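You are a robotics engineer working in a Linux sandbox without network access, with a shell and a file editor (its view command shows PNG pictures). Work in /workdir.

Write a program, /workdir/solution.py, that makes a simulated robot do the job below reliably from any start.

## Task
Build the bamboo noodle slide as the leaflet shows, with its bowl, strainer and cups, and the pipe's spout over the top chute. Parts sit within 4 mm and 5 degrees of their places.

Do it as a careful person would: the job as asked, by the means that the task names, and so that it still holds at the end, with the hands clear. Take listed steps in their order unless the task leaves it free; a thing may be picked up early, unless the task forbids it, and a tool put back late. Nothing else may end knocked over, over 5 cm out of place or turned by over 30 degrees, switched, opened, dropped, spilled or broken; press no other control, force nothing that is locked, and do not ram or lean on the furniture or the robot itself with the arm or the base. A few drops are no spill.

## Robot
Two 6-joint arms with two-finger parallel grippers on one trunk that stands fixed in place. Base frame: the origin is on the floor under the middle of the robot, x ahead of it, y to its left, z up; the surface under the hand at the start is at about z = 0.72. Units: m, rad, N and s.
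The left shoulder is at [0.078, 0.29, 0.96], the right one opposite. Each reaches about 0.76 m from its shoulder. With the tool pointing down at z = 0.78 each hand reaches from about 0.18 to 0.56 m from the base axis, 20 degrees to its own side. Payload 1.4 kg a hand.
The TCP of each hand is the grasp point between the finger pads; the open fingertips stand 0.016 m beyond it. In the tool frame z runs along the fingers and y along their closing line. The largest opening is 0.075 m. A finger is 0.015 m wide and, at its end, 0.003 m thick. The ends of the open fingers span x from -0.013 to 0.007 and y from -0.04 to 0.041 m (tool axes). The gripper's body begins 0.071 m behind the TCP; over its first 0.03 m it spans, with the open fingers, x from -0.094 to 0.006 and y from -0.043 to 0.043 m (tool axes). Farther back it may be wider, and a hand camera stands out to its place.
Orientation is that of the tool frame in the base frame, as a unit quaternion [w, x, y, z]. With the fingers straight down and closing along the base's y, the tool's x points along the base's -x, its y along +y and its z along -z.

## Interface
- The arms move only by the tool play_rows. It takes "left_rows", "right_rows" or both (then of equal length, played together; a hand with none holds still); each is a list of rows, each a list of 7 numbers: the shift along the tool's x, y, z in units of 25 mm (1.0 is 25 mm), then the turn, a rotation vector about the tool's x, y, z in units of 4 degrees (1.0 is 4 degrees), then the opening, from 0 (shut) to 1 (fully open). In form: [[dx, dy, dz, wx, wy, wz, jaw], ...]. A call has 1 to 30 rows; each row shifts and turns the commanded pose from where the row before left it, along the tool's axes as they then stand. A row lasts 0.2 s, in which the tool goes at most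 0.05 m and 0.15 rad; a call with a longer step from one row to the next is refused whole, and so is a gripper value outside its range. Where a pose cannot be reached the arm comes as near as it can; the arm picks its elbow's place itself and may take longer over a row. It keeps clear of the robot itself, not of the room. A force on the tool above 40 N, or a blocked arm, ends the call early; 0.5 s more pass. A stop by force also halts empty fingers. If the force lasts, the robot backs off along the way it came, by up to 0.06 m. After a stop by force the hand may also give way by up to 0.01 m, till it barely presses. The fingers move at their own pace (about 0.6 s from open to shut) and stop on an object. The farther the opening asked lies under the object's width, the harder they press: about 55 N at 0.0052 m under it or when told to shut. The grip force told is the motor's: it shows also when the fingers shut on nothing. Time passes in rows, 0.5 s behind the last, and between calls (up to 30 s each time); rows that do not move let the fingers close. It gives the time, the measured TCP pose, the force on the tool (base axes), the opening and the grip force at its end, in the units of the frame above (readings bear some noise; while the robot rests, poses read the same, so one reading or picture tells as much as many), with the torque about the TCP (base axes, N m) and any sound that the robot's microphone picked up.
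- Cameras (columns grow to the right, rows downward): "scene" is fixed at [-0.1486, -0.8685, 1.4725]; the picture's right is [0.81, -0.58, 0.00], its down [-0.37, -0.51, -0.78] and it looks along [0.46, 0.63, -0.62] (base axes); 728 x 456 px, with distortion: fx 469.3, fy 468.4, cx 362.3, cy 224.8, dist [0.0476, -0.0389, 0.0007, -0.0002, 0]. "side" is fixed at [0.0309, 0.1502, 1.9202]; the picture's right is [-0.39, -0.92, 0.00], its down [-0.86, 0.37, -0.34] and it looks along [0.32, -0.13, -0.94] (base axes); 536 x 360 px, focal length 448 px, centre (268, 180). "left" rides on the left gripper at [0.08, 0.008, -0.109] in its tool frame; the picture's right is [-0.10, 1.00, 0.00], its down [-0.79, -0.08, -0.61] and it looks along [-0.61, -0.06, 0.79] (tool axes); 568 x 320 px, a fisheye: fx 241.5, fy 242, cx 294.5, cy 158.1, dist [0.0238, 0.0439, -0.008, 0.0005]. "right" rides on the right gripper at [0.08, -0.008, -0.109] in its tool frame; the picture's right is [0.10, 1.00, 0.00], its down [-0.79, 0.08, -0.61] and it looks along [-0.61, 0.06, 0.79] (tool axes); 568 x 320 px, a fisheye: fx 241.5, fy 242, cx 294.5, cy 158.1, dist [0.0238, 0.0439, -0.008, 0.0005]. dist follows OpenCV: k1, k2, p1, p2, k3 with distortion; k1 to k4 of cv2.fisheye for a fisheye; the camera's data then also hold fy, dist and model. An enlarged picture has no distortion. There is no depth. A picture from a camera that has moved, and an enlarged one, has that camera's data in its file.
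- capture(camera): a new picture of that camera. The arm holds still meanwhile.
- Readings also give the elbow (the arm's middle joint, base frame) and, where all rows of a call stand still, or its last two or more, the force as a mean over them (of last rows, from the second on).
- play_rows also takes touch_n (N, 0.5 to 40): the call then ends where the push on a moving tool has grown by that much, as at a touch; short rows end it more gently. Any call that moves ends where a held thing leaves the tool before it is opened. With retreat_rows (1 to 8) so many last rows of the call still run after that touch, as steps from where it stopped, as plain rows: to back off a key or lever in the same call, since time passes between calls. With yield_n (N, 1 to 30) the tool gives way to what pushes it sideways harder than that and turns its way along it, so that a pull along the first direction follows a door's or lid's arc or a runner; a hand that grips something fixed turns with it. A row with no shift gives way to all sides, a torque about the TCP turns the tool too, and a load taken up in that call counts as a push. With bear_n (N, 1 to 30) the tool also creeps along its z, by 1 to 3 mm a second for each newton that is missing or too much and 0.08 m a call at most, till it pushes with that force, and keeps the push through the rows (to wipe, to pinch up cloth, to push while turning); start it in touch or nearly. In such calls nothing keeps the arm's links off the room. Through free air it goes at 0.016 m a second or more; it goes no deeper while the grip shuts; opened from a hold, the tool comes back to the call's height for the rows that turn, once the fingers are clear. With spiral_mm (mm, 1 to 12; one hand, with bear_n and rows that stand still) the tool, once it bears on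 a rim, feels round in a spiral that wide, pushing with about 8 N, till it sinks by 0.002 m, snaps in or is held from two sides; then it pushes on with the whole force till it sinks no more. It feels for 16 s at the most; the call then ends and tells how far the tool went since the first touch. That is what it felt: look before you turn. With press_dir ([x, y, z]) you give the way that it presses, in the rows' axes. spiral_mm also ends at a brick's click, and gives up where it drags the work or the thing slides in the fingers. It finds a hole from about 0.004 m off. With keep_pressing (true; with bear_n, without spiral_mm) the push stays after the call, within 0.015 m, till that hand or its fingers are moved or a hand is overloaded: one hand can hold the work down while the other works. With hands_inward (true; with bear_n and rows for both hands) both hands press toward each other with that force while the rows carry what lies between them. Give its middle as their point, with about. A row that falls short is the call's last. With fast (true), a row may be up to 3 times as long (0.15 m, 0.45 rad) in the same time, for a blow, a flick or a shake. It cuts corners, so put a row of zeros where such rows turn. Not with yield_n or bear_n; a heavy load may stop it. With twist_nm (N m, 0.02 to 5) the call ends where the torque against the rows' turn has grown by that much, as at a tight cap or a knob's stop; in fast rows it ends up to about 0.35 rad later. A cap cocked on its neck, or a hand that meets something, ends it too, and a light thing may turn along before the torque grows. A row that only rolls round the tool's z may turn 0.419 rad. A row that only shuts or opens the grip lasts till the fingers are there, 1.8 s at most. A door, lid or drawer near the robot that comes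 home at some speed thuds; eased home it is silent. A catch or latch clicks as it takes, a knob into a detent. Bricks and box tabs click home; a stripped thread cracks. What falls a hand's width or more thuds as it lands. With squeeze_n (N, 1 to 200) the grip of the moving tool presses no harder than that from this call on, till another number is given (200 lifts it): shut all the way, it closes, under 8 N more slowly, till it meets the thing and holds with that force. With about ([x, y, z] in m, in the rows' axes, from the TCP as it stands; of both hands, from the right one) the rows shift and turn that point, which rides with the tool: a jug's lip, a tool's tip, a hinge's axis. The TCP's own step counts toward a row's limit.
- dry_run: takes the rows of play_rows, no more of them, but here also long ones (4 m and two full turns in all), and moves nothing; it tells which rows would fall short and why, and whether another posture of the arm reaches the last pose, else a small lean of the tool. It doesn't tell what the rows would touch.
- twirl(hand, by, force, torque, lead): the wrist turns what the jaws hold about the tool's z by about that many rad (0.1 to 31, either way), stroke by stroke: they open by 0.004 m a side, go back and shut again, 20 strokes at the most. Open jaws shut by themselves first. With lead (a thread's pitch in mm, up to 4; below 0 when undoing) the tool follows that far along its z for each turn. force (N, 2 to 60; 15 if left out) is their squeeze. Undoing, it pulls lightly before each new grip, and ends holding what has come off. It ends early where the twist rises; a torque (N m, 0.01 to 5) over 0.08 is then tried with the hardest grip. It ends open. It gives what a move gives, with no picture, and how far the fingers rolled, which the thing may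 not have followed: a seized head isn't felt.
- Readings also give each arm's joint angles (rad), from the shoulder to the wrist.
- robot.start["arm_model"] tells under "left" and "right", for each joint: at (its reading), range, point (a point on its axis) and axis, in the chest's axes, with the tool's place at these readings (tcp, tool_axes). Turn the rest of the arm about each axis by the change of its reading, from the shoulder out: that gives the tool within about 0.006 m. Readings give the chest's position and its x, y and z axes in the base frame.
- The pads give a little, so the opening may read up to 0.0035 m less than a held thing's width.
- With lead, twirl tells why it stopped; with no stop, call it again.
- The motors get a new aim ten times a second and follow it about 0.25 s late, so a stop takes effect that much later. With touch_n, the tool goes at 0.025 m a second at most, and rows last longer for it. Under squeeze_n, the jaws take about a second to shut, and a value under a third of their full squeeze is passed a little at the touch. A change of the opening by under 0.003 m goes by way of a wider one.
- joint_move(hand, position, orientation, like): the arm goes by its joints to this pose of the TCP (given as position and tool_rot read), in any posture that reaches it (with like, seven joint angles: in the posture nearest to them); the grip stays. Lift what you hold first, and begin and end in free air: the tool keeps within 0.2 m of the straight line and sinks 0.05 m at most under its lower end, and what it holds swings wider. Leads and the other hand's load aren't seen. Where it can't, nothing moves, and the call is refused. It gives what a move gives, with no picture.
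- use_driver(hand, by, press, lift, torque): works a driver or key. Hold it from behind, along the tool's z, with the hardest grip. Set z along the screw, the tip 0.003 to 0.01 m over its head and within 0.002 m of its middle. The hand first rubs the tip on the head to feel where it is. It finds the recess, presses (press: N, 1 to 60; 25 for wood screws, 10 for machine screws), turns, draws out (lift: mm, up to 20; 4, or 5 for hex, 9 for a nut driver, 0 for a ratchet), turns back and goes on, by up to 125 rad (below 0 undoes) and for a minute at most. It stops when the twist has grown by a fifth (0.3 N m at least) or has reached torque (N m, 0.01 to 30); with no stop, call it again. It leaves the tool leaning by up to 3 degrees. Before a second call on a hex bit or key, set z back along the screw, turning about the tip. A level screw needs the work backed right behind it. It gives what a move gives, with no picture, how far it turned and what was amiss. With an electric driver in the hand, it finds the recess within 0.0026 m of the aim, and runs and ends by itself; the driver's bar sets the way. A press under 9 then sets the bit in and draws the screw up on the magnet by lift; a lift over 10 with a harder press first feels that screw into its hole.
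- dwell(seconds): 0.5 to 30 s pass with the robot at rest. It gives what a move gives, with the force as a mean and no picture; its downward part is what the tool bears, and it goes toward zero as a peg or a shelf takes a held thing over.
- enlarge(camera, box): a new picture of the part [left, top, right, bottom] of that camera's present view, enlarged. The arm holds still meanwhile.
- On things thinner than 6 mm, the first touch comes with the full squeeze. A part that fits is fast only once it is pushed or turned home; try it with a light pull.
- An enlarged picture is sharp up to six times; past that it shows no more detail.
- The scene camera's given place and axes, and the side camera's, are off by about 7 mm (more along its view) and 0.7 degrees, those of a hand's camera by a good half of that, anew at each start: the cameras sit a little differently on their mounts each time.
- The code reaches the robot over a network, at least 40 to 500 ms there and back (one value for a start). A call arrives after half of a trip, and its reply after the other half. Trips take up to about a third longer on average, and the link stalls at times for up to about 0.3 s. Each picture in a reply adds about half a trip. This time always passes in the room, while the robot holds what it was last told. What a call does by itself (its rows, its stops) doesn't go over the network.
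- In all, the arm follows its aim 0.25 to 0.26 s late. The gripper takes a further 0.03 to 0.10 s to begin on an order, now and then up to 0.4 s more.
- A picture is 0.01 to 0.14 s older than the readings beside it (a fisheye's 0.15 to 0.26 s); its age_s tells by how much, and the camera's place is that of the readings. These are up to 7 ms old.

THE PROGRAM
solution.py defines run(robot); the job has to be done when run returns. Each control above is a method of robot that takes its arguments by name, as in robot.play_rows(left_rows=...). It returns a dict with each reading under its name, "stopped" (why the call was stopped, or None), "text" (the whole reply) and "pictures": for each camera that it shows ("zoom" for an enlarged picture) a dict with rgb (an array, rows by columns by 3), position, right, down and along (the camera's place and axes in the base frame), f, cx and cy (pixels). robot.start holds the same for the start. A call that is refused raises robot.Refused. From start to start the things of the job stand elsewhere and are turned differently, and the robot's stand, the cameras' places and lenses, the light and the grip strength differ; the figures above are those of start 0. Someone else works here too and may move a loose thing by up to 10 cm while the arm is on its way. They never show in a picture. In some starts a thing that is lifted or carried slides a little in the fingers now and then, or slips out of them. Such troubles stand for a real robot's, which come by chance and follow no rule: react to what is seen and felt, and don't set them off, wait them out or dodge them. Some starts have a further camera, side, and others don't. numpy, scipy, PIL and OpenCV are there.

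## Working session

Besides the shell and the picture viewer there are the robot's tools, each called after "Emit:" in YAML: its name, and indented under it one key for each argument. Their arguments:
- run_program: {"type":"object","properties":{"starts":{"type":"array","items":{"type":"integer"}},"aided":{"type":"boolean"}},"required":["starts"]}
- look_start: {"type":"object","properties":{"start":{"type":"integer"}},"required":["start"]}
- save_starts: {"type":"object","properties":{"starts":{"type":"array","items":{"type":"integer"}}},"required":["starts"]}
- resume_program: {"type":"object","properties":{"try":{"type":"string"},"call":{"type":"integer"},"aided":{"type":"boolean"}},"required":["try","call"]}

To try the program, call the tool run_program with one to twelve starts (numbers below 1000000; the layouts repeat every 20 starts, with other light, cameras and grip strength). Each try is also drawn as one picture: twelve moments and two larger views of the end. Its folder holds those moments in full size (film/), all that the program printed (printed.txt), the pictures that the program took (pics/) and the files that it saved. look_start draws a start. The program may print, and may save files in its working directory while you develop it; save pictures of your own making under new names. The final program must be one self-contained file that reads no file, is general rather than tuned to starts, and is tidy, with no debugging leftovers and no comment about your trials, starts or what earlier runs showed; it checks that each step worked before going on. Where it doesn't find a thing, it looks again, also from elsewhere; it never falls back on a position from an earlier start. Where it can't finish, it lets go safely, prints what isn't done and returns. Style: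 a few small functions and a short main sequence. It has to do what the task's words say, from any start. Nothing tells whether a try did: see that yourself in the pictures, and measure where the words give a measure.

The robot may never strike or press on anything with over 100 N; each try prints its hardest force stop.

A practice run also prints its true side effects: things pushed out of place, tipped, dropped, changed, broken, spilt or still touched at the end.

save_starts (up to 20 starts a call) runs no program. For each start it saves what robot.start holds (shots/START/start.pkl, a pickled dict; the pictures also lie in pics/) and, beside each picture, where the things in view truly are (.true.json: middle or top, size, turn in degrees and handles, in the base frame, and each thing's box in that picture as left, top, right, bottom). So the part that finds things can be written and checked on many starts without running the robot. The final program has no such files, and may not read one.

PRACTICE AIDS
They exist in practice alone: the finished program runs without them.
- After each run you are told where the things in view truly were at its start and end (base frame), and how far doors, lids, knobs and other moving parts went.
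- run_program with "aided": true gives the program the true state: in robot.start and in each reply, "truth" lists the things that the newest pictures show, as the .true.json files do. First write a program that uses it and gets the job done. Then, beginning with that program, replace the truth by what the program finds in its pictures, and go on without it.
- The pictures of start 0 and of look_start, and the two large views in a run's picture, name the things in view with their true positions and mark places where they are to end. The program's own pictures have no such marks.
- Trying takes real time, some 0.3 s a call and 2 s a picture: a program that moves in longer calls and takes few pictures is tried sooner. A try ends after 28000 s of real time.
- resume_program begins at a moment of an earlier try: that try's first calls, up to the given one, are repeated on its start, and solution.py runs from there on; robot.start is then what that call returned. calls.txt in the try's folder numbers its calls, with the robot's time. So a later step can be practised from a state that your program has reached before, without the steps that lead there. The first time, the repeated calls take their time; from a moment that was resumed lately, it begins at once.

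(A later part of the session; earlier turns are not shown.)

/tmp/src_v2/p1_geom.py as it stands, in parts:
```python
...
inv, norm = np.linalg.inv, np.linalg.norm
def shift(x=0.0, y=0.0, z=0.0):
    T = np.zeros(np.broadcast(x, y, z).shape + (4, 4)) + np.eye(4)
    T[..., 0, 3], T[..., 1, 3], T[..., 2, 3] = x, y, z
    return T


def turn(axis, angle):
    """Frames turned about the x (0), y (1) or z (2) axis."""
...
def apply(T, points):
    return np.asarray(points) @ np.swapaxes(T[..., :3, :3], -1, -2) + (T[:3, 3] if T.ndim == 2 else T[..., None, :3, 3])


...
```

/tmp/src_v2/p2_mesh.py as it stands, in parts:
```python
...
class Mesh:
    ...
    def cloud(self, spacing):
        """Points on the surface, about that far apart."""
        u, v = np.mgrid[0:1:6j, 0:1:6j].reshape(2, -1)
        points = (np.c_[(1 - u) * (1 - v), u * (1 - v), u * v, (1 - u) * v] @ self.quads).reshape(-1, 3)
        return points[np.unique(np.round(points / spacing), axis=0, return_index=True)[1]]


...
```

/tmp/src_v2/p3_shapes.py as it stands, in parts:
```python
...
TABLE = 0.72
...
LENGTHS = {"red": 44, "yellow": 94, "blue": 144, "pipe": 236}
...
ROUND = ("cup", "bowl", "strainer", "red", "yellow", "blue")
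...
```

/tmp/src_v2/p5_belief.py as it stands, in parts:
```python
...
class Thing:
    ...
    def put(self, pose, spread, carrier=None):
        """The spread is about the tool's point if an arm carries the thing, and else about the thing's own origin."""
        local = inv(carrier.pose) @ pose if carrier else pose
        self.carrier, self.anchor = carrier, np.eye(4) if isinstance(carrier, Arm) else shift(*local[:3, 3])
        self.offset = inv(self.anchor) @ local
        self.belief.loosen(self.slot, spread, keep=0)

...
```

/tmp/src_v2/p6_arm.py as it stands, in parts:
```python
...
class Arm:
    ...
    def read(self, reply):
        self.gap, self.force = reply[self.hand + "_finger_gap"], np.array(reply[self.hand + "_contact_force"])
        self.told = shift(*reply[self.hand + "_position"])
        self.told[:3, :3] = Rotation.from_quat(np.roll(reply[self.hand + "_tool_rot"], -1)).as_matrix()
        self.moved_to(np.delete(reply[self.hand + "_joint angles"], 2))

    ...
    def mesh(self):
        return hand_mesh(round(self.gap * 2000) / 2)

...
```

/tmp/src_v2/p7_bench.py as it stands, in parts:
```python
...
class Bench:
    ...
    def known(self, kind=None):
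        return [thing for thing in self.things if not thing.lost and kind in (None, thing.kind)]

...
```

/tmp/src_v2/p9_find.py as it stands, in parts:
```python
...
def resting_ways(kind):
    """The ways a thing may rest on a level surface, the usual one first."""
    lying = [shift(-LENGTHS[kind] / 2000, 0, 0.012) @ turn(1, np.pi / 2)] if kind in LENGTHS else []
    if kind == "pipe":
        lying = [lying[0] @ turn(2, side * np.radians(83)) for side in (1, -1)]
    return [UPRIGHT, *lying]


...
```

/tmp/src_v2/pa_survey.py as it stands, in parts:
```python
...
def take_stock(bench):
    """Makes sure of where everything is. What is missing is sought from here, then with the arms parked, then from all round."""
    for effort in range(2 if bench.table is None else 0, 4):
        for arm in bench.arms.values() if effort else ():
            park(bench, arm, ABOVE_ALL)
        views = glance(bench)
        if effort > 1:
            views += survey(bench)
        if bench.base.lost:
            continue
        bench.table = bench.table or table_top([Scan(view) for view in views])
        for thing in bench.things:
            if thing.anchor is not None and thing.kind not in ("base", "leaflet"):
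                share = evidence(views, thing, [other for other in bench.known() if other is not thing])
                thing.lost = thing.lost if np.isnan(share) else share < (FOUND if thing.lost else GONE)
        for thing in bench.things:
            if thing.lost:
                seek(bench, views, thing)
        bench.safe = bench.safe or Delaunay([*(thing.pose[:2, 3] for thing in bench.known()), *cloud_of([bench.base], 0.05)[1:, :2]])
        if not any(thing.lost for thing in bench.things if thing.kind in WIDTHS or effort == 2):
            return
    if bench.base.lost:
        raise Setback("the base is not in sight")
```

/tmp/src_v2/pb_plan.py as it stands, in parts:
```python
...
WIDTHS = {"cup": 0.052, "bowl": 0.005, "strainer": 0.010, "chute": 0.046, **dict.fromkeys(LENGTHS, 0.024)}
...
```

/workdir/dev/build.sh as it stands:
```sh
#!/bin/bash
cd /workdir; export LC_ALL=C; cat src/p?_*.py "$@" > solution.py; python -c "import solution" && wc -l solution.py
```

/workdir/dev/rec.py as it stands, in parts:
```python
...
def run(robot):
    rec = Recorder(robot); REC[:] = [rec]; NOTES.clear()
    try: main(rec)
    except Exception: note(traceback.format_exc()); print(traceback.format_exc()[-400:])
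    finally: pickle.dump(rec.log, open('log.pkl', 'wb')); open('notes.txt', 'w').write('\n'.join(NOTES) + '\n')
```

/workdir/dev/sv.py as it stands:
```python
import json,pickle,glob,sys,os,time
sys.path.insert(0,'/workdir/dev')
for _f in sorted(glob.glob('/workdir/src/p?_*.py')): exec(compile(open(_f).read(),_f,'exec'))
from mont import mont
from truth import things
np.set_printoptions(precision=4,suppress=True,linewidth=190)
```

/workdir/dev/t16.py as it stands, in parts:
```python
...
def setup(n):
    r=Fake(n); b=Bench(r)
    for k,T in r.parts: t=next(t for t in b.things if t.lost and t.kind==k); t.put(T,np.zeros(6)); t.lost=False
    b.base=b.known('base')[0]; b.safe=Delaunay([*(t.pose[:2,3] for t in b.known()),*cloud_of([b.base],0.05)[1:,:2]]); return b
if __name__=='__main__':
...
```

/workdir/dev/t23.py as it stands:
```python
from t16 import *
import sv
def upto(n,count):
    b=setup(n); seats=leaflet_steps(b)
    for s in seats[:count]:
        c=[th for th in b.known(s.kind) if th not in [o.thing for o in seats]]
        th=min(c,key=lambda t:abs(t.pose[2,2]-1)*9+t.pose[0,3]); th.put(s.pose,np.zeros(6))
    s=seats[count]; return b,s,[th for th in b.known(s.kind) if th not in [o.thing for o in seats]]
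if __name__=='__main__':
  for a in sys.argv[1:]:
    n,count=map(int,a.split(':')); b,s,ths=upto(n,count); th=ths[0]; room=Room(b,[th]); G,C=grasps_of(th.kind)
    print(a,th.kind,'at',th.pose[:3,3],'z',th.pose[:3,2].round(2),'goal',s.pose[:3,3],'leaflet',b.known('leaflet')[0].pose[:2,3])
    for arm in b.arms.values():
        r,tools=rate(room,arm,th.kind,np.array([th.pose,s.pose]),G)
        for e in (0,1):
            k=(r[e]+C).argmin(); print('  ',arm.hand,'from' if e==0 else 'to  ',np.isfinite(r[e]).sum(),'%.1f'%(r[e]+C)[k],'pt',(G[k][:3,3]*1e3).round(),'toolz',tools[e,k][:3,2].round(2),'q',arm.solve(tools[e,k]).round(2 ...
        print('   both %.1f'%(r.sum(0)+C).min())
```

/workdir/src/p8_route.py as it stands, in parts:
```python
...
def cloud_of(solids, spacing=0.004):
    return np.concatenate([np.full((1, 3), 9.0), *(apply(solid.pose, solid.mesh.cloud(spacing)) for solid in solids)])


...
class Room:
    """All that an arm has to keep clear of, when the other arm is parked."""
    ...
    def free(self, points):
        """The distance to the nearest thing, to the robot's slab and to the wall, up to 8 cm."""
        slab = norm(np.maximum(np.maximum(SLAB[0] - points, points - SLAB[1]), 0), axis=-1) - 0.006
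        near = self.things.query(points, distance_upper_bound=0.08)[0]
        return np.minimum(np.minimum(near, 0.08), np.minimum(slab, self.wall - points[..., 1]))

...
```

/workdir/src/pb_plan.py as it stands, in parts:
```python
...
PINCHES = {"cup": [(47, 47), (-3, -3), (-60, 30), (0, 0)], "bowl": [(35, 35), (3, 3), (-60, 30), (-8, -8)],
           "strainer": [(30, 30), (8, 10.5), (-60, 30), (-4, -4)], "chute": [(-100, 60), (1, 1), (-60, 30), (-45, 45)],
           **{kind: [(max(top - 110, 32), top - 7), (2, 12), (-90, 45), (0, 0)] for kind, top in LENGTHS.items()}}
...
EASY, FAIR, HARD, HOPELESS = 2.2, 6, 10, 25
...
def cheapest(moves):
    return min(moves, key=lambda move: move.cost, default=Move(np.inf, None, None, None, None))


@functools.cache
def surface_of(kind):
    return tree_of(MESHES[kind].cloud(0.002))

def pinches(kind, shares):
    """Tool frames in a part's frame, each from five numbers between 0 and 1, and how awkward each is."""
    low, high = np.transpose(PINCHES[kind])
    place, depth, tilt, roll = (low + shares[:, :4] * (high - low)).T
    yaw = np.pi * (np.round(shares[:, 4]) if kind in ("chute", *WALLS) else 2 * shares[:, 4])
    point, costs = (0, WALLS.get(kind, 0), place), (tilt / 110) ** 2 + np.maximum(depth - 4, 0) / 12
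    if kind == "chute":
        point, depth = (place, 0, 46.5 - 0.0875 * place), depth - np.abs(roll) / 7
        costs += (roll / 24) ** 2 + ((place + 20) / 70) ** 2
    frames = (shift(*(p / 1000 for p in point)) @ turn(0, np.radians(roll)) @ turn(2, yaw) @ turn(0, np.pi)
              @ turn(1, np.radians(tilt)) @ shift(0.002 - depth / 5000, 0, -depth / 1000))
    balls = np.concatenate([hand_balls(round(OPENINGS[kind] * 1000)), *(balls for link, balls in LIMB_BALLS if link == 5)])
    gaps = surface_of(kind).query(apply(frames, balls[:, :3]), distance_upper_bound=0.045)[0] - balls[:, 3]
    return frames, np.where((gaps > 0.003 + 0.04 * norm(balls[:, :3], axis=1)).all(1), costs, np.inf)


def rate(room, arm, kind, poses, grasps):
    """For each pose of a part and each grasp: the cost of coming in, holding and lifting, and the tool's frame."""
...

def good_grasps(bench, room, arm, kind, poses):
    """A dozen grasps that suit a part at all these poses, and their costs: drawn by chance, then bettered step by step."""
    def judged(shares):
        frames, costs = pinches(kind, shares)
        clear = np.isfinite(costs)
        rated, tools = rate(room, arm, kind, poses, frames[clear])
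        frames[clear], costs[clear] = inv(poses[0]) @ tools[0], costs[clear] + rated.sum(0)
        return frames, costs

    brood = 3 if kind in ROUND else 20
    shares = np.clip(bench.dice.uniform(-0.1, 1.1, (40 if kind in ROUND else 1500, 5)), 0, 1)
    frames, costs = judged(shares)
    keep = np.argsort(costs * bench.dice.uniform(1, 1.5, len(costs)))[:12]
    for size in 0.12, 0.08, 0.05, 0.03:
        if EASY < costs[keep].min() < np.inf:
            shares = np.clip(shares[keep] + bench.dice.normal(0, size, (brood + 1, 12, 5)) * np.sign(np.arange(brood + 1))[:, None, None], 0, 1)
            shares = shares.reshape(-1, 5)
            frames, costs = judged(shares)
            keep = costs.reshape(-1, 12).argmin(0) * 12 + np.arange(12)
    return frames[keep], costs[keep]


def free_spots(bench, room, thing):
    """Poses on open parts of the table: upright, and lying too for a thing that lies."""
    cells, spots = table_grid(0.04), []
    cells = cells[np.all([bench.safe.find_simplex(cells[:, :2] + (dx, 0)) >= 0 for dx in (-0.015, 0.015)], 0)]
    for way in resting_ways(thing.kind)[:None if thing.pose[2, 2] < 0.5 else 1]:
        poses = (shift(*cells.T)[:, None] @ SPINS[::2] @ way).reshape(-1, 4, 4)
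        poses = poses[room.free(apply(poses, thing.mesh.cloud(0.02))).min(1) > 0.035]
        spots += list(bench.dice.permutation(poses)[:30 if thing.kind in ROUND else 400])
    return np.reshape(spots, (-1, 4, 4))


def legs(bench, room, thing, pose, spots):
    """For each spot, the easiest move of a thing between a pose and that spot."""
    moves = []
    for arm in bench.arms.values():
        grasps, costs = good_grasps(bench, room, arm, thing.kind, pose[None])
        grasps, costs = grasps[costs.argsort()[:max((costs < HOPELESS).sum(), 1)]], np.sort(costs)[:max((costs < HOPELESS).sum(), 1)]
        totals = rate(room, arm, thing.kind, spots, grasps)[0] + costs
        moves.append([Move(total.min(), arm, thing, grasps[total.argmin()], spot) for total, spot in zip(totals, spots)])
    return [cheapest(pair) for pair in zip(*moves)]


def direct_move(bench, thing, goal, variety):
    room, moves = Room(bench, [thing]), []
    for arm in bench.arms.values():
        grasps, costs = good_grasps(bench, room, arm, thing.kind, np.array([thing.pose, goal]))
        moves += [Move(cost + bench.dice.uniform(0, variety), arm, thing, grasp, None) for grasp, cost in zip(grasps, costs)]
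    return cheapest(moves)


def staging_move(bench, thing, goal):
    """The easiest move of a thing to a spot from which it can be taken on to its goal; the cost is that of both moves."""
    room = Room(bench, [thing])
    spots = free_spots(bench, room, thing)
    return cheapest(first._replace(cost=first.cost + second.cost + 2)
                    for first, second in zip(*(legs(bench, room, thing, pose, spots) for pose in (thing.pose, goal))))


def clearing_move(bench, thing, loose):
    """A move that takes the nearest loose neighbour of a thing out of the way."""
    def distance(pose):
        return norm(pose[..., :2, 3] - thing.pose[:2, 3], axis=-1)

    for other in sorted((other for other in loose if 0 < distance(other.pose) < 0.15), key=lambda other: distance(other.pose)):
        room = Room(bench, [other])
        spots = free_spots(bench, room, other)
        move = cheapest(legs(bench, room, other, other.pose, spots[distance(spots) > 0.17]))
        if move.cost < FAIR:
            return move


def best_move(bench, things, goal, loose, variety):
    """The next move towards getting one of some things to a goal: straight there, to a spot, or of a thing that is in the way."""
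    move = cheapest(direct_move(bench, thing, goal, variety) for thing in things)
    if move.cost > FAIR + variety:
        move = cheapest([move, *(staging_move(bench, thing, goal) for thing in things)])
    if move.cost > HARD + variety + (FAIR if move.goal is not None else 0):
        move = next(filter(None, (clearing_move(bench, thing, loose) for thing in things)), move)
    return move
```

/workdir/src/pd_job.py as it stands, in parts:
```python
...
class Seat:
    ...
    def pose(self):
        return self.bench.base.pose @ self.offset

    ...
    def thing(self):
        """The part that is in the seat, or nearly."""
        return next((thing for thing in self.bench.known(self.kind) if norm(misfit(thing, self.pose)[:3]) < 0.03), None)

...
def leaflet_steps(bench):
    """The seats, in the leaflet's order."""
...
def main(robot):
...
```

```bash
cd /workdir/dev; export OMP_NUM_THREADS=1; cat > t27.py <<'E'
from t23 import *
for n in 16,18:
  b,s,ths=upto(n,13); th=ths[0]; room=Room(b,[th])
  for _ in range(2):
    spots=free_spots(b,room,th); L=[legs(b,room,th,p,spots) for p in (th.pose,s.pose)]
    c=np.array([[m.cost for m in l] for l in L]); print(n,len(spots),np.isfinite(c).sum(1),c.sum(0).min())
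    for e in 0,1: P=spots[c[e]<20][:,:2,3]; print('  ',e,P.min(0),P.max(0),c[e].min())
  print(np.unique(spots[:,:2,3].round(2),axis=0).T)
b,s,ths=upto(14,5); th=[t for t in b.known('red') if t.pose[2,2]<.5][0]
for drop in [], b.known('yellow')[:1], b.known('yellow'), b.known('yellow')+b.known('blue'):
    room=Room(b,[th,*drop]); t=time.time(); G,C=good_grasps(b,room,b.arms['right'],'red',th.pose[None]); k=C.argmin(); T=th.pose@G[k]
    print(len(drop),np.sort(C).round(1),T[:3,3],T[:3,2].round(2),T[:3,0].round(2),time.time()-t)
E
python t27.py
```

```text
16 351 [ 88 133] inf
   0 [ 0.35 -0.34] [0.59 0.34] 1.8402639714012023
   1 [ 0.35 -0.34] [0.59 0.42] 1.8184690679732736
16 351 [ 91 129] inf
   0 [ 0.35 -0.34] [0.59 0.34] 2.046896515902712
   1 [ 0.35 -0.34] [0.59 0.42] 2.2652829041302143
[[ 0.35  0.35  0.35  0.35  0.35  0.35  0.35  0.35  0.39  0.39  0.39  0.39  0.39  0.39  0.39  0.43  0.43  0.47  0.47  0.47  0.47  0.51  0.51  0.51  0.51  0.51  0.55  0.55  0.55  0.55  0.59
   0.59]
 [-0.34 -0.3  -0.26 -0.22 -0.18 -0.14 -0.1  -0.06 -0.34 -0.3  -0.26 -0.22 -0.18  0.1   0.14 -0.34  0.3  -0.34  0.3   0.34  0.38 -0.34  0.3   0.34  0.38  0.42 -0.34  0.3   0.34  0.38 -0.34
   0.3 ]]
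18 400 [143 170] inf
   0 [ 0.39 -0.54] [0.71 0.3 ] 1.8750206122931559
   1 [ 0.39 -0.54] [0.71 0.3 ] 2.0465010682704805
18 400 [142 165] inf
   0 [ 0.39 -0.54] [0.71 0.3 ] 1.930094186787377
   1 [ 0.39 -0.54] [0.71 0.3 ] 1.950779972228462
[[ 0.35  0.39  0.39  0.39  0.39  0.39  0.39  0.39  0.39  0.39  0.39  0.39  0.43  0.43  0.43  0.43  0.43  0.43  0.43  0.43  0.43  0.43  0.43  0.43  0.43  0.43  0.47  0.47  0.47  0.47  0.47
   0.47  0.51  0.51  0.51  0.51  0.51  0.51  0.55  0.55  0.55  0.55  0.59  0.59  0.67  0.67  0.67  0.71  0.71]
 [-0.46 -0.54 -0.5  -0.26 -0.22 -0.18 -0.14 -0.1  -0.06 -0.02  0.02  0.06 -0.54 -0.5  -0.26 -0.22 -0.18 -0.14 -0.1  -0.06 -0.02  0.02  0.06  0.1   0.14  0.18 -0.54 -0.5   0.18  0.22  0.26
   0.3  -0.54 -0.5   0.18  0.22  0.26  0.3  -0.5   0.18  0.22  0.26 -0.5   0.18 -0.42 -0.38 -0.34 -0.38 -0.34]]
0 [61.  65.4 66.1 67.2 68.1 68.4 69.6 69.9 70.4 72.9 74.1 75.2] [ 0.4453 -0.3153  0.7399] [ 0.35 -0.68 -0.64] [ 0.25  0.73 -0.64] 1.1326568126678467
1 [63.3 65.8 67.2 67.5 67.7 67.8 68.2 69.8 72.  72.  75.3 84.8] [ 0.4452 -0.3141  0.7399] [ 0.35 -0.68 -0.64] [ 0.26  0.73 -0.64] 1.0964055061340332
2 [61.7 63.8 65.5 66.1 67.3 67.8 68.6 69.7 69.8 72.9 74.7 82. ] [ 0.4487 -0.3247  0.7438] [ 0.08  0.01 -1.  ] [ 0.07 -1.   -0.  ] 1.1063868999481201
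4 [62.8 62.8 63.2 63.3 63.5 64.6 66.5 66.5 67.3 68.5 70.1 70.1] [ 0.4483 -0.3224  0.7424] [ 0.12  0.01 -0.99] [ 0.07 -1.   -0.  ] 1.0149855613708496
```

```bash
cd /workdir; python - <<'E'
p='/workdir/src/pb_plan.py'; s=open(p).read()
s=s.replace('''def pinches(kind, shares):
    """Tool frames in a part's frame, each from five numbers between 0 and 1, and how awkward each is."""
    low, high = np.transpose(PINCHES[kind])
''','''def pinches(kind, shares, lying):
    """Tool frames in a part's frame, each from five numbers between 0 and 1, and how awkward each is."""
    low, high = np.transpose([(12, LENGTHS[kind] - 7), (6, 14), (-110, 110), (0, 0)] if lying and kind in LENGTHS else PINCHES[kind])
''')
a=s.index('def good_grasps'); b=s.index('def free_spots')
s=s[:a]+'''def good_grasps(bench, room, arm, kind, poses, count=12):
    """Unlike grasps that suit a part at all these poses, and their costs: drawn by chance, then bettered step by step."""
    def judged(shares):
        frames, costs = pinches(kind, shares, poses[0, 2, 2] < 0.5)
        clear = np.isfinite(costs)
        rated, tools = rate(room, arm, kind, poses, frames[clear])
        frames[clear], costs[clear] = inv(poses[0]) @ tools[0], costs[clear] + rated.sum(0)
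        return frames, costs

    drawn = 1500 if kind not in ROUND else 160 if poses[0, 2, 2] < 0.5 else 40
    shares = np.clip(bench.dice.uniform(-0.1, 1.1, (drawn, 5)), 0, 1)
    frames, costs = judged(shares)
    keep = np.argsort(costs * bench.dice.uniform(1, count / 8, drawn))[:count]
    for size in 0.12, 0.08, 0.05, 0.03:
        if EASY < costs[keep].min() < np.inf:
            steps = bench.dice.normal(0, size, (drawn // 6 // count + 3, count, 5))
            shares = np.clip([shares[keep], *(shares[keep] + steps)], 0, 1).reshape(-1, 5)
            frames, costs = judged(shares)
            keep = costs.reshape(-1, count).argmin(0) * count + np.arange(count)
    keep = keep[costs[keep] <= max(costs[keep].min(), HOPELESS)]
    return frames[keep], costs[keep]


'''+s[b:]
s=s.replace('''        grasps, costs = good_grasps(bench, room, arm, thing.kind, pose[None])
        grasps, costs = grasps[costs.argsort()[:max((costs < HOPELESS).sum(), 1)]], np.sort(costs)[:max((costs < HOPELESS).sum(), 1)]
''','''        grasps, costs = good_grasps(bench, room, arm, thing.kind, pose[None], 12 if thing.kind in ROUND else 48)
''')
a=s.index('def staging_move'); b=s.index('def clearing_move')
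s=s[:a]+'''def staging_move(bench, thing, goal):
    """The easiest move of a thing to a spot from which it can go on to its goal, or else to one that both hands reach well.

    Its cost is that of the moves that follow too."""
    room, moves = Room(bench, [thing]), []
    spots = free_spots(bench, room, thing)
    for first, second in zip(*(legs(bench, room, thing, pose, spots) for pose in (thing.pose, goal))):
        before, after = (norm(pose[:2, 3] - (0.3, 0)) for pose in (thing.pose, first.goal))
        moves.append(first._replace(cost=first.cost + 2 + min(second.cost, FAIR + 20 * after if after < before - 0.1 else np.inf)))
    return cheapest(moves)


'''+s[b:]
open(p,'w').write(s)
E
cd dev; export OMP_NUM_THREADS=1; python t16.py 14 4 0 3 > /tmp/a.txt 2>&1 & python t16.py 16 18 9 7 > /tmp/b.txt 2>&1; wait; cat /tmp/a.txt /tmp/b.txt
```

```text
14 79s cup:l1.4 cup:l1.5 bow:r1.4 str:r4.8 red:r1.8(9s) yel:r1.6>(18s) red:FAIL62 chu:l1.7 yel:r1.5 yel:r2.0 chu:l3.4 blu:r2.5 blu:r2.1 chu:r5.7 pip:r6.0> pip:l2.0
4 60s cup:l1.4 cup:l1.5 bow:r1.4 str:r4.5 red:r1.9(9s) red:r3.6(8s) chu:l1.7 yel:r1.9 yel:r1.9 chu:l2.3 blu:r5.3>(11s) blu:l1.9 blu:r4.5 chu:l4.2 pip:r6.5> pip:l2.1
0 53s cup:l1.5(7s) cup:r2.5(9s) bow:r1.4 str:r5.0 red:r1.6 red:l1.8 chu:l1.8 yel:r1.5 yel:r2.2 chu:r1.9 blu:r1.6 blu:r1.7 chu:l5.9> chu:l2.3 pip:r5.5>(6s) pip:l1.7
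3 52s cup:l1.5 cup:l1.5 bow:r1.4 str:r4.7 red:r1.6 red:r1.7 chu:l1.9 yel:r2.1(5s) yel:r1.9 chu:l5.9>(6s) chu:r2.3 blu:r3.7(8s) blu:r2.9 chu:l8.7> chu:l5.2 pip:r5.9>(6s) pip:l2.1
16 66s cup:l1.4 cup:l1.5 bow:r1.4 str:r4.5(6s) red:r2.0(9s) red:r1.9 chu:l1.5 yel:r1.6(10s) yel:r1.9 chu:l2.5 blu:l2.9(8s) blu:r4.2 chu:l3.3 pip:r6.6> pip:l5.8> pip:l2.2
18 51s cup:l1.5 cup:l1.5 bow:r1.4 str:r4.9 red:r1.9 red:r1.7 chu:l2.2(5s) yel:r2.1(8s) yel:r2.2 chu:l3.1 blu:r5.9 blu:r2.9 chu:l8.1> chu:r4.5 pip:r12.2> pip:r5.7>(5s) pip:l2.1
9 60s cup:l1.4 cup:l1.5 bow:r1.4 str:r4.6 red:r1.8 red:r1.9 chu:l1.6 yel:r1.8(5s) yel:r1.7 chu:l2.1 blu:r5.4>(13s) blu:l1.6 blu:r6.3>(9s) blu:r2.7 chu:l3.2 pip:r6.0> pip:l2.0
7 55s cup:l1.5 cup:r1.6 bow:r1.4 str:r4.9 red:l1.6 red:r1.8 chu:l2.0 yel:r1.7(6s) yel:r2.2 chu:r2.3 blu:r2.9(8s) blu:r6.5>(9s) blu:r3.1 chu:l4.7 pip:r6.0>(6s) pip:l1.9
```

```bash
cd /workdir/dev; export OMP_NUM_THREADS=1; cat > t27.py <<'E'
from t23 import *
b,s,ths=upto(14,5); th=[t for t in b.known('red') if t.pose[2,2]<.5][0]; print(th.pose[:3,3])
for drop in [], b.known('yellow')[:1], b.known('yellow'), b.known('yellow')+b.known('blue'):
    room=Room(b,[th,*drop]); t=time.time(); G,C=good_grasps(b,room,b.arms['right'],'red',th.pose[None]); k=C.argmin(); T=th.pose@G[k]
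    print(len(drop),np.sort(C).round(1),T[:3,3],T[:3,2].round(2),T[:3,0].round(2),time.time()-t)
for o in b.known('yellow')+b.known('blue'):
    room=Room(b,[o]); spots=free_spots(b,room,o); print(o.kind,o.pose[:2,3],len(spots),cheapest(legs(b,room,o,o.pose,spots)).cost)
E
python t27.py
```

```text
[ 0.452  -0.3569  0.732 ]
0 [ 5.5  6.3  6.9  8.4  8.4 10.3 10.7 14.7 14.8 18.6 23.5] [ 0.4481 -0.3335  0.745 ] [ 0.13  0.35 -0.93] [ 0.12 -0.93 -0.34] 2.382699966430664
1 [2.2 2.7 2.9 3.6 3.7 3.9 4.  4.  4.2 4.4 4.5 4.8] [ 0.4502 -0.324   0.7458] [-0.02 -0.24 -0.97] [-0.08  0.97 -0.24] 2.3582515716552734
2 [ 2.1  2.3  2.3  2.4  2.5  3.1  3.4  3.5  3.7  6.   6.3 11.2] [ 0.45   -0.3266  0.7458] [ 0.   -0.23 -0.97] [-0.07  0.97 -0.23] 1.817976474761963
4 [2.2 2.2 2.3 2.3 2.3 2.6 3.5 3.6 3.7 4.1 4.1 4.5] [ 0.4497 -0.3174  0.7458] [-0.02 -0.24 -0.97] [-0.08  0.97 -0.24] 1.0572967529296875
yellow [ 0.504 -0.379] 30 1.9263546068957527
yellow [ 0.505 -0.437] 30 1.5153470022530398
blue [ 0.562 -0.378] 30 1.6327702634430632
blue [ 0.563 -0.436] 30 1.7613973741897309
```

```bash
cd /workdir/dev; export OMP_NUM_THREADS=1; cat > t27.py <<'E'
from t23 import *
b,s,ths=upto(14,5); th=ths[0]; print(th.pose[:3,3],len(ths))
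for i in range(3):
    room=Room(b,[th]); spots=free_spots(b,room,th); L=[legs(b,room,th,p,spots) for p in (th.pose,s.pose)]
    c=np.array([[m.cost for m in l] for l in L]); print(spots[:,2,2].round().astype(int)); print(c.round(0))
    loose=[t for t in b.known() if t.kind in WIDTHS and t not in [o.thing for o in leaflet_steps(b)]]
    m=best_move(b,ths,s.pose,loose,0); print(m.cost,m.thing.kind,m.goal); 
    if m.goal is None: break
    m.thing.put(m.goal,np.zeros(6))
E
python t27.py
```

```text
[ 0.452  -0.3569  0.732 ] 1
[1 1 1 1 1 1 1 1 1 1 1 1 1 1 1 1 1 1 1 1 1 1 1 1 1 1 1 1 1 1 0 0 0 0 0 0 0 0 0 0 0 0 0 0 0 0 0 0 0 0 0 0 0 0 0 0 0 0 0 0]
[[138. 139. 139. 138. 138. 139. 139. 139. 138. 138. 138. 139. 139. 138. 138. 138. 139. 139. 138. 139. 139. 139. 139. 139. 138. 138. 139. 139. 139. 139.  10.   8.   8.  10.  13.   8.   8.
    8.  10.  10.  10.   8.   8.  10.  10.  10.  10.  10.  10.  10.   8.   8.   8.   8.   8.  10.  13.  10.  10.   8.]
 [  2.   2.   2.   2.   2.   2.   2.   2.   2.   2.   2.   2.   2.   2.   2.   2.   2.   2.   2.   2.   2.   2.   2.   2.   2.   2.   2.   2.   2.   2.  95.  inf 136.  inf  91.  inf  inf
  136. 122.  97.  91.  inf  inf  91. 111.  91.  92.  98.  inf  91.  inf  inf  inf  inf  inf  91.  91. 147.  inf  inf]]
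1.878723514688489 yellow [[ 0.866 -0.5    0.     0.47 ]
 [ 0.5    0.866  0.    -0.54 ]
 [ 0.     0.     1.     0.72 ]
 [ 0.     0.     0.     1.   ]]
[1 1 1 1 1 1 1 1 1 1 1 1 0 0 0 0 0 0]
[[130. 130. 130. 130. 130. 130. 130. 130. 130. 130. 130. 130.   4.   6.   8.   7.   6.   3.]
 [  2.   2.   2.   2.   2.   2.   2.   2.   2.   2.   2.   2.  64.  inf  inf  inf  70. 147.]]
41.74386511539709 red None
```

```bash
cd /workdir; python - <<'E'
p='/workdir/src/pb_plan.py'; s=open(p).read()
s=s.replace('def good_grasps(bench, room, arm, kind, poses, count=12):','def good_grasps(bench, room, arm, kind, poses, many):')
s=s.replace('pinches(kind, shares, poses[0, 2, 2] < 0.5)','pinches(kind, shares, lies(poses).all())')
s=s.replace('''    drawn = 1500 if kind not in ROUND else 160 if poses[0, 2, 2] < 0.5 else 40
''','''    count = 48 if many else 12
    drawn = 4 * count if kind in ROUND else 1500
''')
s=s.replace('pose[None], 12 if thing.kind in ROUND else 48)','pose[None], lies(thing.pose) or thing.kind not in ROUND)')
s=s.replace('np.array([thing.pose, goal]))','np.array([thing.pose, goal]), lies(thing.pose))')
s=s.replace('''@functools.cache
def surface_of''','''def lies(pose):
    return pose[..., 2, 2] < 0.7


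@functools.cache
def surface_of''')
a=s.index('def free_spots'); b=s.index('def legs')
s=s[:a]+'''def free_spots(bench, room, thing):
    """Poses on open parts of the table: upright, and lying too for a thing that lies."""
    spots = []
    for way in resting_ways(thing.kind)[:None if lies(thing.pose) else 1]:
        places = bench.dice.uniform(bench.safe.min_bound, bench.safe.max_bound, (3000, 2))
        poses = shift(*places.T, TABLE) @ turn(2, bench.dice.uniform(0, 2 * np.pi, 3000)) @ way
        points = apply(poses, thing.mesh.cloud(0.025))
        inside = (bench.safe.find_simplex(points[..., :2]) >= 0) | (points[..., 2] > TABLE + 0.02)
        poses, points = poses[inside.all(1)], points[inside.all(1)]
        spots += list(poses[room.free(points).min(1) > 0.035][:40 if thing.kind in ROUND else 400])
    return np.reshape(spots, (-1, 4, 4))


'''+s[b:]
open(p,'w').write(s)
p='/workdir/src/pa_survey.py'; s=open(p).read()
s=s.replace('''        bench.safe = bench.safe or Delaunay([*(thing.pose[:2, 3] for thing in bench.known()), *cloud_of([bench.base], 0.05)[1:, :2]])
''','''        points = cloud_of(bench.known(), 0.015)
        bench.safe = bench.safe or Delaunay(points[points[:, 2] < TABLE + 0.008, :2])
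''')
open(p,'w').write(s)
p='/workdir/dev/t16.py'; s=open(p).read()
s=s.replace("b.safe=Delaunay([*(t.pose[:2,3] for t in b.known()),*cloud_of([b.base],0.05)[1:,:2]])","P=cloud_of(b.known(),.015); b.safe=Delaunay(P[P[:,2]<TABLE+.008,:2])")
open(p,'w').write(s)
E
cd dev; export OMP_NUM_THREADS=1; python t16.py 14 4 8 > /tmp/a.txt 2>&1 & python t16.py 16 18 3 > /tmp/b.txt 2>&1; wait; cat /tmp/a.txt /tmp/b.txt
```

```text
14 132s cup:l1.4 cup:l1.5 bow:r1.4 str:r4.6(5s) red:r1.6(25s) red:r13.7_(60s) red:r3.8(12s) chu:l1.8 yel:r1.5 yel:r1.6 chu:l3.4 blu:r2.3(7s) blu:r2.0 chu:r5.7 pip:r5.9
4 102s cup:l1.4 cup:l1.5 bow:r1.4 str:r4.5(6s) red:r1.8(25s) red:r3.9(22s) chu:l1.7 yel:r1.7 yel:r1.7 chu:l2.3 blu:r5.4>(16s) blu:l1.7 blu:r3.0 chu:l3.7 pip:r6.6> pip:l2.1
8 69s cup:l1.4 cup:l1.5 bow:r1.4 str:r4.6 red:r1.7(6s) blu:r2.0>(16s) blu:r1.7>(16s) red:r2.7(5s) chu:r3.4(6s) yel:r1.5 yel:r1.6 chu:l2.6 blu:l1.9 blu:r1.8 chu:l3.8 pip:r5.4
16 71s cup:l1.4 cup:l1.5 bow:r1.4 str:r4.6(6s) red:r2.0(8s) red:r1.8 chu:l1.5(5s) yel:r1.8(9s) yel:r2.2(6s) chu:l2.5 blu:l5.3(9s) blu:r3.0 chu:l3.3 pip:r9.8> pip:r5.6> pip:l2.2
18 61s cup:l1.5 cup:l1.5 bow:r1.4 str:r4.8 red:r1.6 red:r1.7 chu:l2.2 yel:r2.0 yel:r1.8 chu:l3.1 blu:r5.3>(15s) blu:l1.8 blu:r2.8 chu:l6.8 pip:r12.0> pip:r5.6> pip:l2.1
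3 45s cup:l1.5 cup:l1.5 bow:r1.4 str:r4.8 red:r1.7 red:r1.6 chu:l1.9 yel:r2.0 yel:r3.2 chu:l6.0>(6s) chu:r2.3 blu:r3.5(7s) blu:r4.1 chu:l5.2 pip:r5.7> pip:l2.1
```

```bash
cd /workdir; python - <<'E'
p='/workdir/src/pb_plan.py'; s=open(p).read()
s=s.replace("    if move.cost > HARD + variety + (FAIR if move.goal is not None else 0):","    if move.cost > HARD + variety:")
open(p,'w').write(s)
p='/workdir/dev/rec.py'; s=open(p).read()
s=s.replace("    try: main(rec)","    import os; open('t0.txt','w').write(os.getcwd())\n    try: main(rec)")
open(p,'w').write(s)
E
dev/build.sh dev/rec.py; rm -rf __pycache__
```

```text
1677 solution.py
```

Emit:
run_program:
  starts: [2,3]
  aided: true

```text
start 2: the program ran to its end; ended at 908 s after 403 calls; force stops 0; side effects: none; picture: runs/013_start2/film.png
truly, at the start (base frame, m): noodle slide base middle [0.489, -0.141, 0.737], turned -88.0 degrees; short red banded post middle [0.395, -0.56, 0.748], turned -147.0 degrees; short red banded post middle [0.281, -0.257, 0.748], turned -55.0 degrees; bamboo chute middle [0.456, 0.113, 0.748], turned 178.0 degrees; medium yellow banded post middle [0.529, -0.433, 0.787], turned -95.0 degrees; medium yellow banded post middle [0.524, -0.491, 0.787], turned -95.0 degrees; bamboo chute middle [0.45, 0.185, 0.748], turned -1.0 degrees; tall blue banded post middle [0.587, -0.438, 0.812], turned -95.0 degrees; tall blue banded post middle [0.582, -0.496, 0.812], turned -95.0 degrees; bamboo chute middle [0.537, 0.311, 0.748], turned 178.0 degrees; bamboo water pipe middle [0.696, -0.482, 0.838], turned 49.0 degrees; blue drip bowl middle [0.346, -0.685, 0.741], turned -150.0 degrees; woven strainer middle [0.301, -0.472, 0.737], turned 163.0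 degrees; white dipping cup middle [0.306, -0.016, 0.745], turned 53.0 degrees; white dipping cup middle [0.287, -0.159, 0.745], turned 155.0 degrees; cane holder middle [0.555, -0.464, 0.734], turned -95.0 degrees
truly, at the end (base frame, m): noodle slide base middle [0.489, -0.141, 0.737], turned -88.0 degrees; short red banded post middle [0.43, -0.066, 0.766], turned -89.0 degrees; short red banded post middle [0.436, -0.195, 0.766], turned -11.0 degrees; bamboo chute middle [0.434, -0.151, 0.81], turned -88.0 degrees; medium yellow banded post middle [0.485, -0.126, 0.791], turned -138.0 degrees; medium yellow banded post middle [0.557, -0.235, 0.791], turned -73.0 degrees; bamboo chute middle [0.563, -0.112, 0.91], turned -88.0 degrees; tall blue banded post middle [0.559, -0.028, 0.816], turned -61.0 degrees; tall blue banded post middle [0.564, -0.158, 0.816], turned -54.0 degrees; bamboo chute middle [0.51, -0.164, 0.86], turned 123.0 degrees; bamboo water pipe middle [0.559, 0.017, 0.856], turned -85.0 degrees; blue drip bowl middle [0.441, -0.283, 0.759], turned -43.0 degrees; woven strainer middle [0.443, -0.284, 0.771], turned -163.0 degrees; white dipping cup middle [0.409, 0.022, 0.763], turned 70.0 degrees; white dipping cup middle [0.479, 0.026, 0.763], turned -129.0 degrees
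Setback: the left arm does not reach there
The slide is built.

start 3: the program ran to its end; ended at 895 s after 490 calls; force stops 0; side effects: none; picture: runs/013_start3/film.png
truly, at the start (base frame, m): noodle slide base middle [0.586, -0.105, 0.737], turned -88.0 degrees; short red banded post middle [0.416, -0.27, 0.748], turned -84.0 degrees; short red banded post middle [0.48, -0.514, 0.748], turned 84.0 degrees; bamboo chute middle [0.574, 0.153, 0.748], turned 6.0 degrees; medium yellow banded post middle [0.589, -0.35, 0.787], turned -91.0 degrees; medium yellow banded post middle [0.588, -0.408, 0.787], turned -91.0 degrees; bamboo chute middle [0.595, 0.231, 0.748], turned -1.0 degrees; tall blue banded post middle [0.647, -0.352, 0.812], turned -91.0 degrees; tall blue banded post middle [0.646, -0.41, 0.812], turned -91.0 degrees; bamboo chute middle [0.569, 0.397, 0.748], turned 25.0 degrees; bamboo water pipe middle [0.625, -0.489, 0.838], turned -28.0 degrees; blue drip bowl middle [0.387, -0.539, 0.741], turned 2.0 degrees; woven strainer middle [0.382, -0.395, 0.737], turned -35.0 degrees; white dipping cup middle [0.38, 0.057, 0.745], turned -63.0 degrees; white dipping cup middle [0.372, -0.088, 0.745], turned 175.0 degrees; cane holder middle [0.617, -0.38, 0.734], turned -91.0 degrees
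truly, at the end (base frame, m): noodle slide base middle [0.586, -0.105, 0.737], turned -88.0 degrees; short red banded post middle [0.532, -0.16, 0.766], turned -40.0 degrees; short red banded post middle [0.529, -0.03, 0.766], turned 82.0 degrees; bamboo chute middle [0.541, 0.355, 0.748], turned 16.0 degrees; medium yellow banded post middle [0.653, -0.2, 0.791], turned -85.0 degrees; medium yellow banded post middle [0.582, -0.091, 0.791], turned -64.0 degrees; bamboo chute middle [0.531, -0.114, 0.81], turned -88.0 degrees; tall blue banded post middle [0.658, 0.007, 0.816], turned -90.0 degrees; tall blue banded post middle [0.661, -0.123, 0.816], turned 4.0 degrees; bamboo chute middle [0.607, -0.129, 0.86], turned 123.0 degrees; bamboo water pipe middle [0.625, -0.489, 0.838], turned -28.0 degrees; blue drip bowl middle [0.538, -0.25, 0.759], turned 1.0 degrees; woven strainer middle [0.538, -0.248, 0.771], turned 58.0 degrees; white dipping cup middle [0.577, 0.061, 0.763], turned -133.0 degrees; white dipping cup middle [0.508, 0.059, 0.763], turned -143.0 degrees
Setback: the blue does not go into its seat
Setback: the chute was not caught
Setback: the chute is not where it was
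Setback: the chute was not caught
Setback: the chute was not caught
Setback: the chute was not caught
Not in place: the chute on the blue posts, the pipe
```

```bash
cd /workdir; ls -la --time-style=full-iso runs/013*/*.txt; for d in runs/013*; do cat $d/t0.txt; echo; grep -E "move|SETBACK|final|Trace" $d/notes.txt | cut -c1-150; done
```

```text
-rw-r--r-- 1 agent agent  8360 1970-01-01 00:00:00.000000000 +0000 runs/013_start2/calls.txt
-rw-r--r-- 1 agent agent 19324 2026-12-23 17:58:38.210876844 +0000 runs/013_start2/notes.txt
-rw-r--r-- 1 agent agent    63 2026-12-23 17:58:37.989508584 +0000 runs/013_start2/printed.txt
-rw-r--r-- 1 agent agent    24 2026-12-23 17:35:22.456627744 +0000 runs/013_start2/t0.txt
-rw-r--r-- 1 agent agent 10195 1970-01-01 00:00:00.000000000 +0000 runs/013_start3/calls.txt
-rw-r--r-- 1 agent agent 21910 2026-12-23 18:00:33.219642345 +0000 runs/013_start3/notes.txt
-rw-r--r-- 1 agent agent   271 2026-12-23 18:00:33.105513439 +0000 runs/013_start3/printed.txt
-rw-r--r-- 1 agent agent    24 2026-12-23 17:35:21.326814545 +0000 runs/013_start3/t0.txt
/workdir/runs/013_start2
28 72s move cup left 1.43 [1.9 1.4 43.8 | 169.7 55.8 -5.9] True
53 172s move cup left 1.51 [0.3 0.5 43.1 | 140.9 75.1 -41.1] True
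75 215s move bowl right 1.43 [-21.6 40.3 37.9 | 166.0 44.3 0.3] True
104 277s move strainer right 3.15 [22.6 -39.5 40.5 | -46.4 173.4 6.7] True
124 317s move red right 1.67 [1.0 3.9 39.2 | 116.4 89.3 -46.4] True
146 368s move red right 2.04 [2.2 2.2 42.0 | 62.1 -150.5 10.0] True
165 410s move chute right 1.77 [4.1 -0.1 45.5 | 168.8 -2.1 -46.2] True
188 461s move yellow right 1.58 [0.3 0.5 66.1 | -147.4 -76.6 -31.2] True
211 511s move yellow right 1.64 [-3.8 0.0 91.0 | 0.0 146.5 0.0] True
235 562s move chute left 2.48 [2.6 -0.0 45.6 | 162.9 -0.8 -73.9] True
274 630s move blue right 1.66 [-1.6 2.0 127.0 | 58.8 119.8 -26.9] True
298 683s move blue right 1.9 [-4.8 2.1 143.5 | 30.1 141.1 -9.9] True
328 735s move chute left 3.32 [-37.2 1.6 46.4 | 11.6 136.1 31.1] True
351 788s move pipe right 6.39 [-2.1 1.8 184.3 | 40.0 108.3 -26.1] False
370 837s move pipe left 2.12 [-4.2 0.3 162.7 | 164.7 -6.1 68.2] True
394 895s SETBACK the left arm does not reach there
403 905s final cup 0.716 [0.4 -0.4 0.0 | 0.2 -0.1 0.0]
403 905s final cup 0.724 [-0.7 -0.7 0.0 | 0.1 -0.1 -0.0]
403 905s final bowl 0.725 [-1.0 -0.0 0.2 | 0.1 0.4 0.0]
403 905s final strainer 0.841 [-0.1 0.3 0.4 | -0.2 0.0 0.0]
403 905s final red 0.667 [0.1 -0.5 -0.1 | 0.5 -0.2 0.0]
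403 905s final red 0.578 [-0.4 0.2 -0.1 | 0.2 -0.1 -0.0]
403 905s final chute 0.85 [1.0 -0.0 -0.8 | 0.1 -0.0 -0.1]
403 905s final yellow 0.652 [0.1 -0.1 -0.4 | -0.0 -0.3 -0.0]
403 905s final yellow 0.75 [0.3 -0.2 0.0 | 0.2 -0.2 -0.0]
403 905s final chute 0.732 [0.4 -0.1 -0.8 | -0.1 -0.1 -0.3]
403 905s final blue 0.726 [0.3 -0.1 -0.4 | -0.1 0.0 -0.0]
403 905s final blue 0.73 [0.1 -0.7 -0.3 | -0.1 0.1 -0.0]
403 905s final chute 0.832 [0.1 0.1 -1.0 | -0.0 0.0 0.1]
403 905s final pipe 0.695 [0.9 0.4 -0.5 | -0.1 -0.7 2.6]
/workdir/runs/013_start3
27 60s move cup left 1.51 [0.2 0.6 43.1 | 124.3 96.2 -34.8] True
49 142s move cup left 1.53 [-0.4 -0.4 43.1 | -52.3 139.4 15.2] True
73 184s move bowl right 1.43 [-44.5 -10.4 37.9 | 105.7 137.5 7.8] True
100 230s move strainer right 4.37 [45.5 4.8 39.3 | 112.1 114.1 -32.1] True
120 263s move red right 1.75 [-3.5 -1.5 41.8 | -31.3 149.3 7.8] True
139 299s move red right 1.6 [-0.5 -1.1 41.2 | -96.8 150.7 0.9] True
159 332s move chute left 1.93 [-26.4 0.2 47.1 | 4.0 133.1 9.2] True
184 379s move yellow right 1.89 [-4.0 -0.3 86.1 | -4.6 144.8 1.5] True
207 424s move yellow right 1.93 [-3.9 4.5 92.6 | 57.3 125.7 -23.2] True
229 458s move chute left 5.97 [-31.3 0.0 48.4 | 1.4 142.9 4.2] False
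248 503s move chute right 2.31 [-14.5 -0.1 47.2 | -6.3 -149.8 25.0] True
273 557s move blue right 3.91 [-10.1 -1.8 140.5 | -9.6 107.9 6.9] True
336 638s SETBACK the blue does not go into its seat
351 659s move blue left 2.27 [-3.1 -3.2 93.6 | -50.5 118.3 25.4] True
372 708s move blue right 2.78 [-3.7 5.1 142.1 | 60.9 120.1 -27.2] True
412 775s move chute left 8.99 [-20.2 -0.0 48.3 | 0.3 161.9 2.2] False
432 814s move chute left 5.15 [-57.8 3.2 47.8 | 21.1 121.7 42.8] True
439 827s SETBACK the chute was not caught
445 831s move chute left 5.31 [-45.3 3.3 46.6 | 21.3 122.6 44.4] True
450 836s SETBACK the chute is not where it was
454 836s move chute left 5.56 [-52.1 3.5 47.2 | 21.8 122.2 45.6] True
461 850s SETBACK the chute was not caught
467 854s move chute left 5.55 [-51.9 3.4 47.1 | 21.0 123.8 45.2] True
474 869s SETBACK the chute was not caught
480 873s move chute left 5.56 [-50.5 3.8 46.9 | 21.1 125.4 48.2] True
487 887s SETBACK the chute was not caught
```

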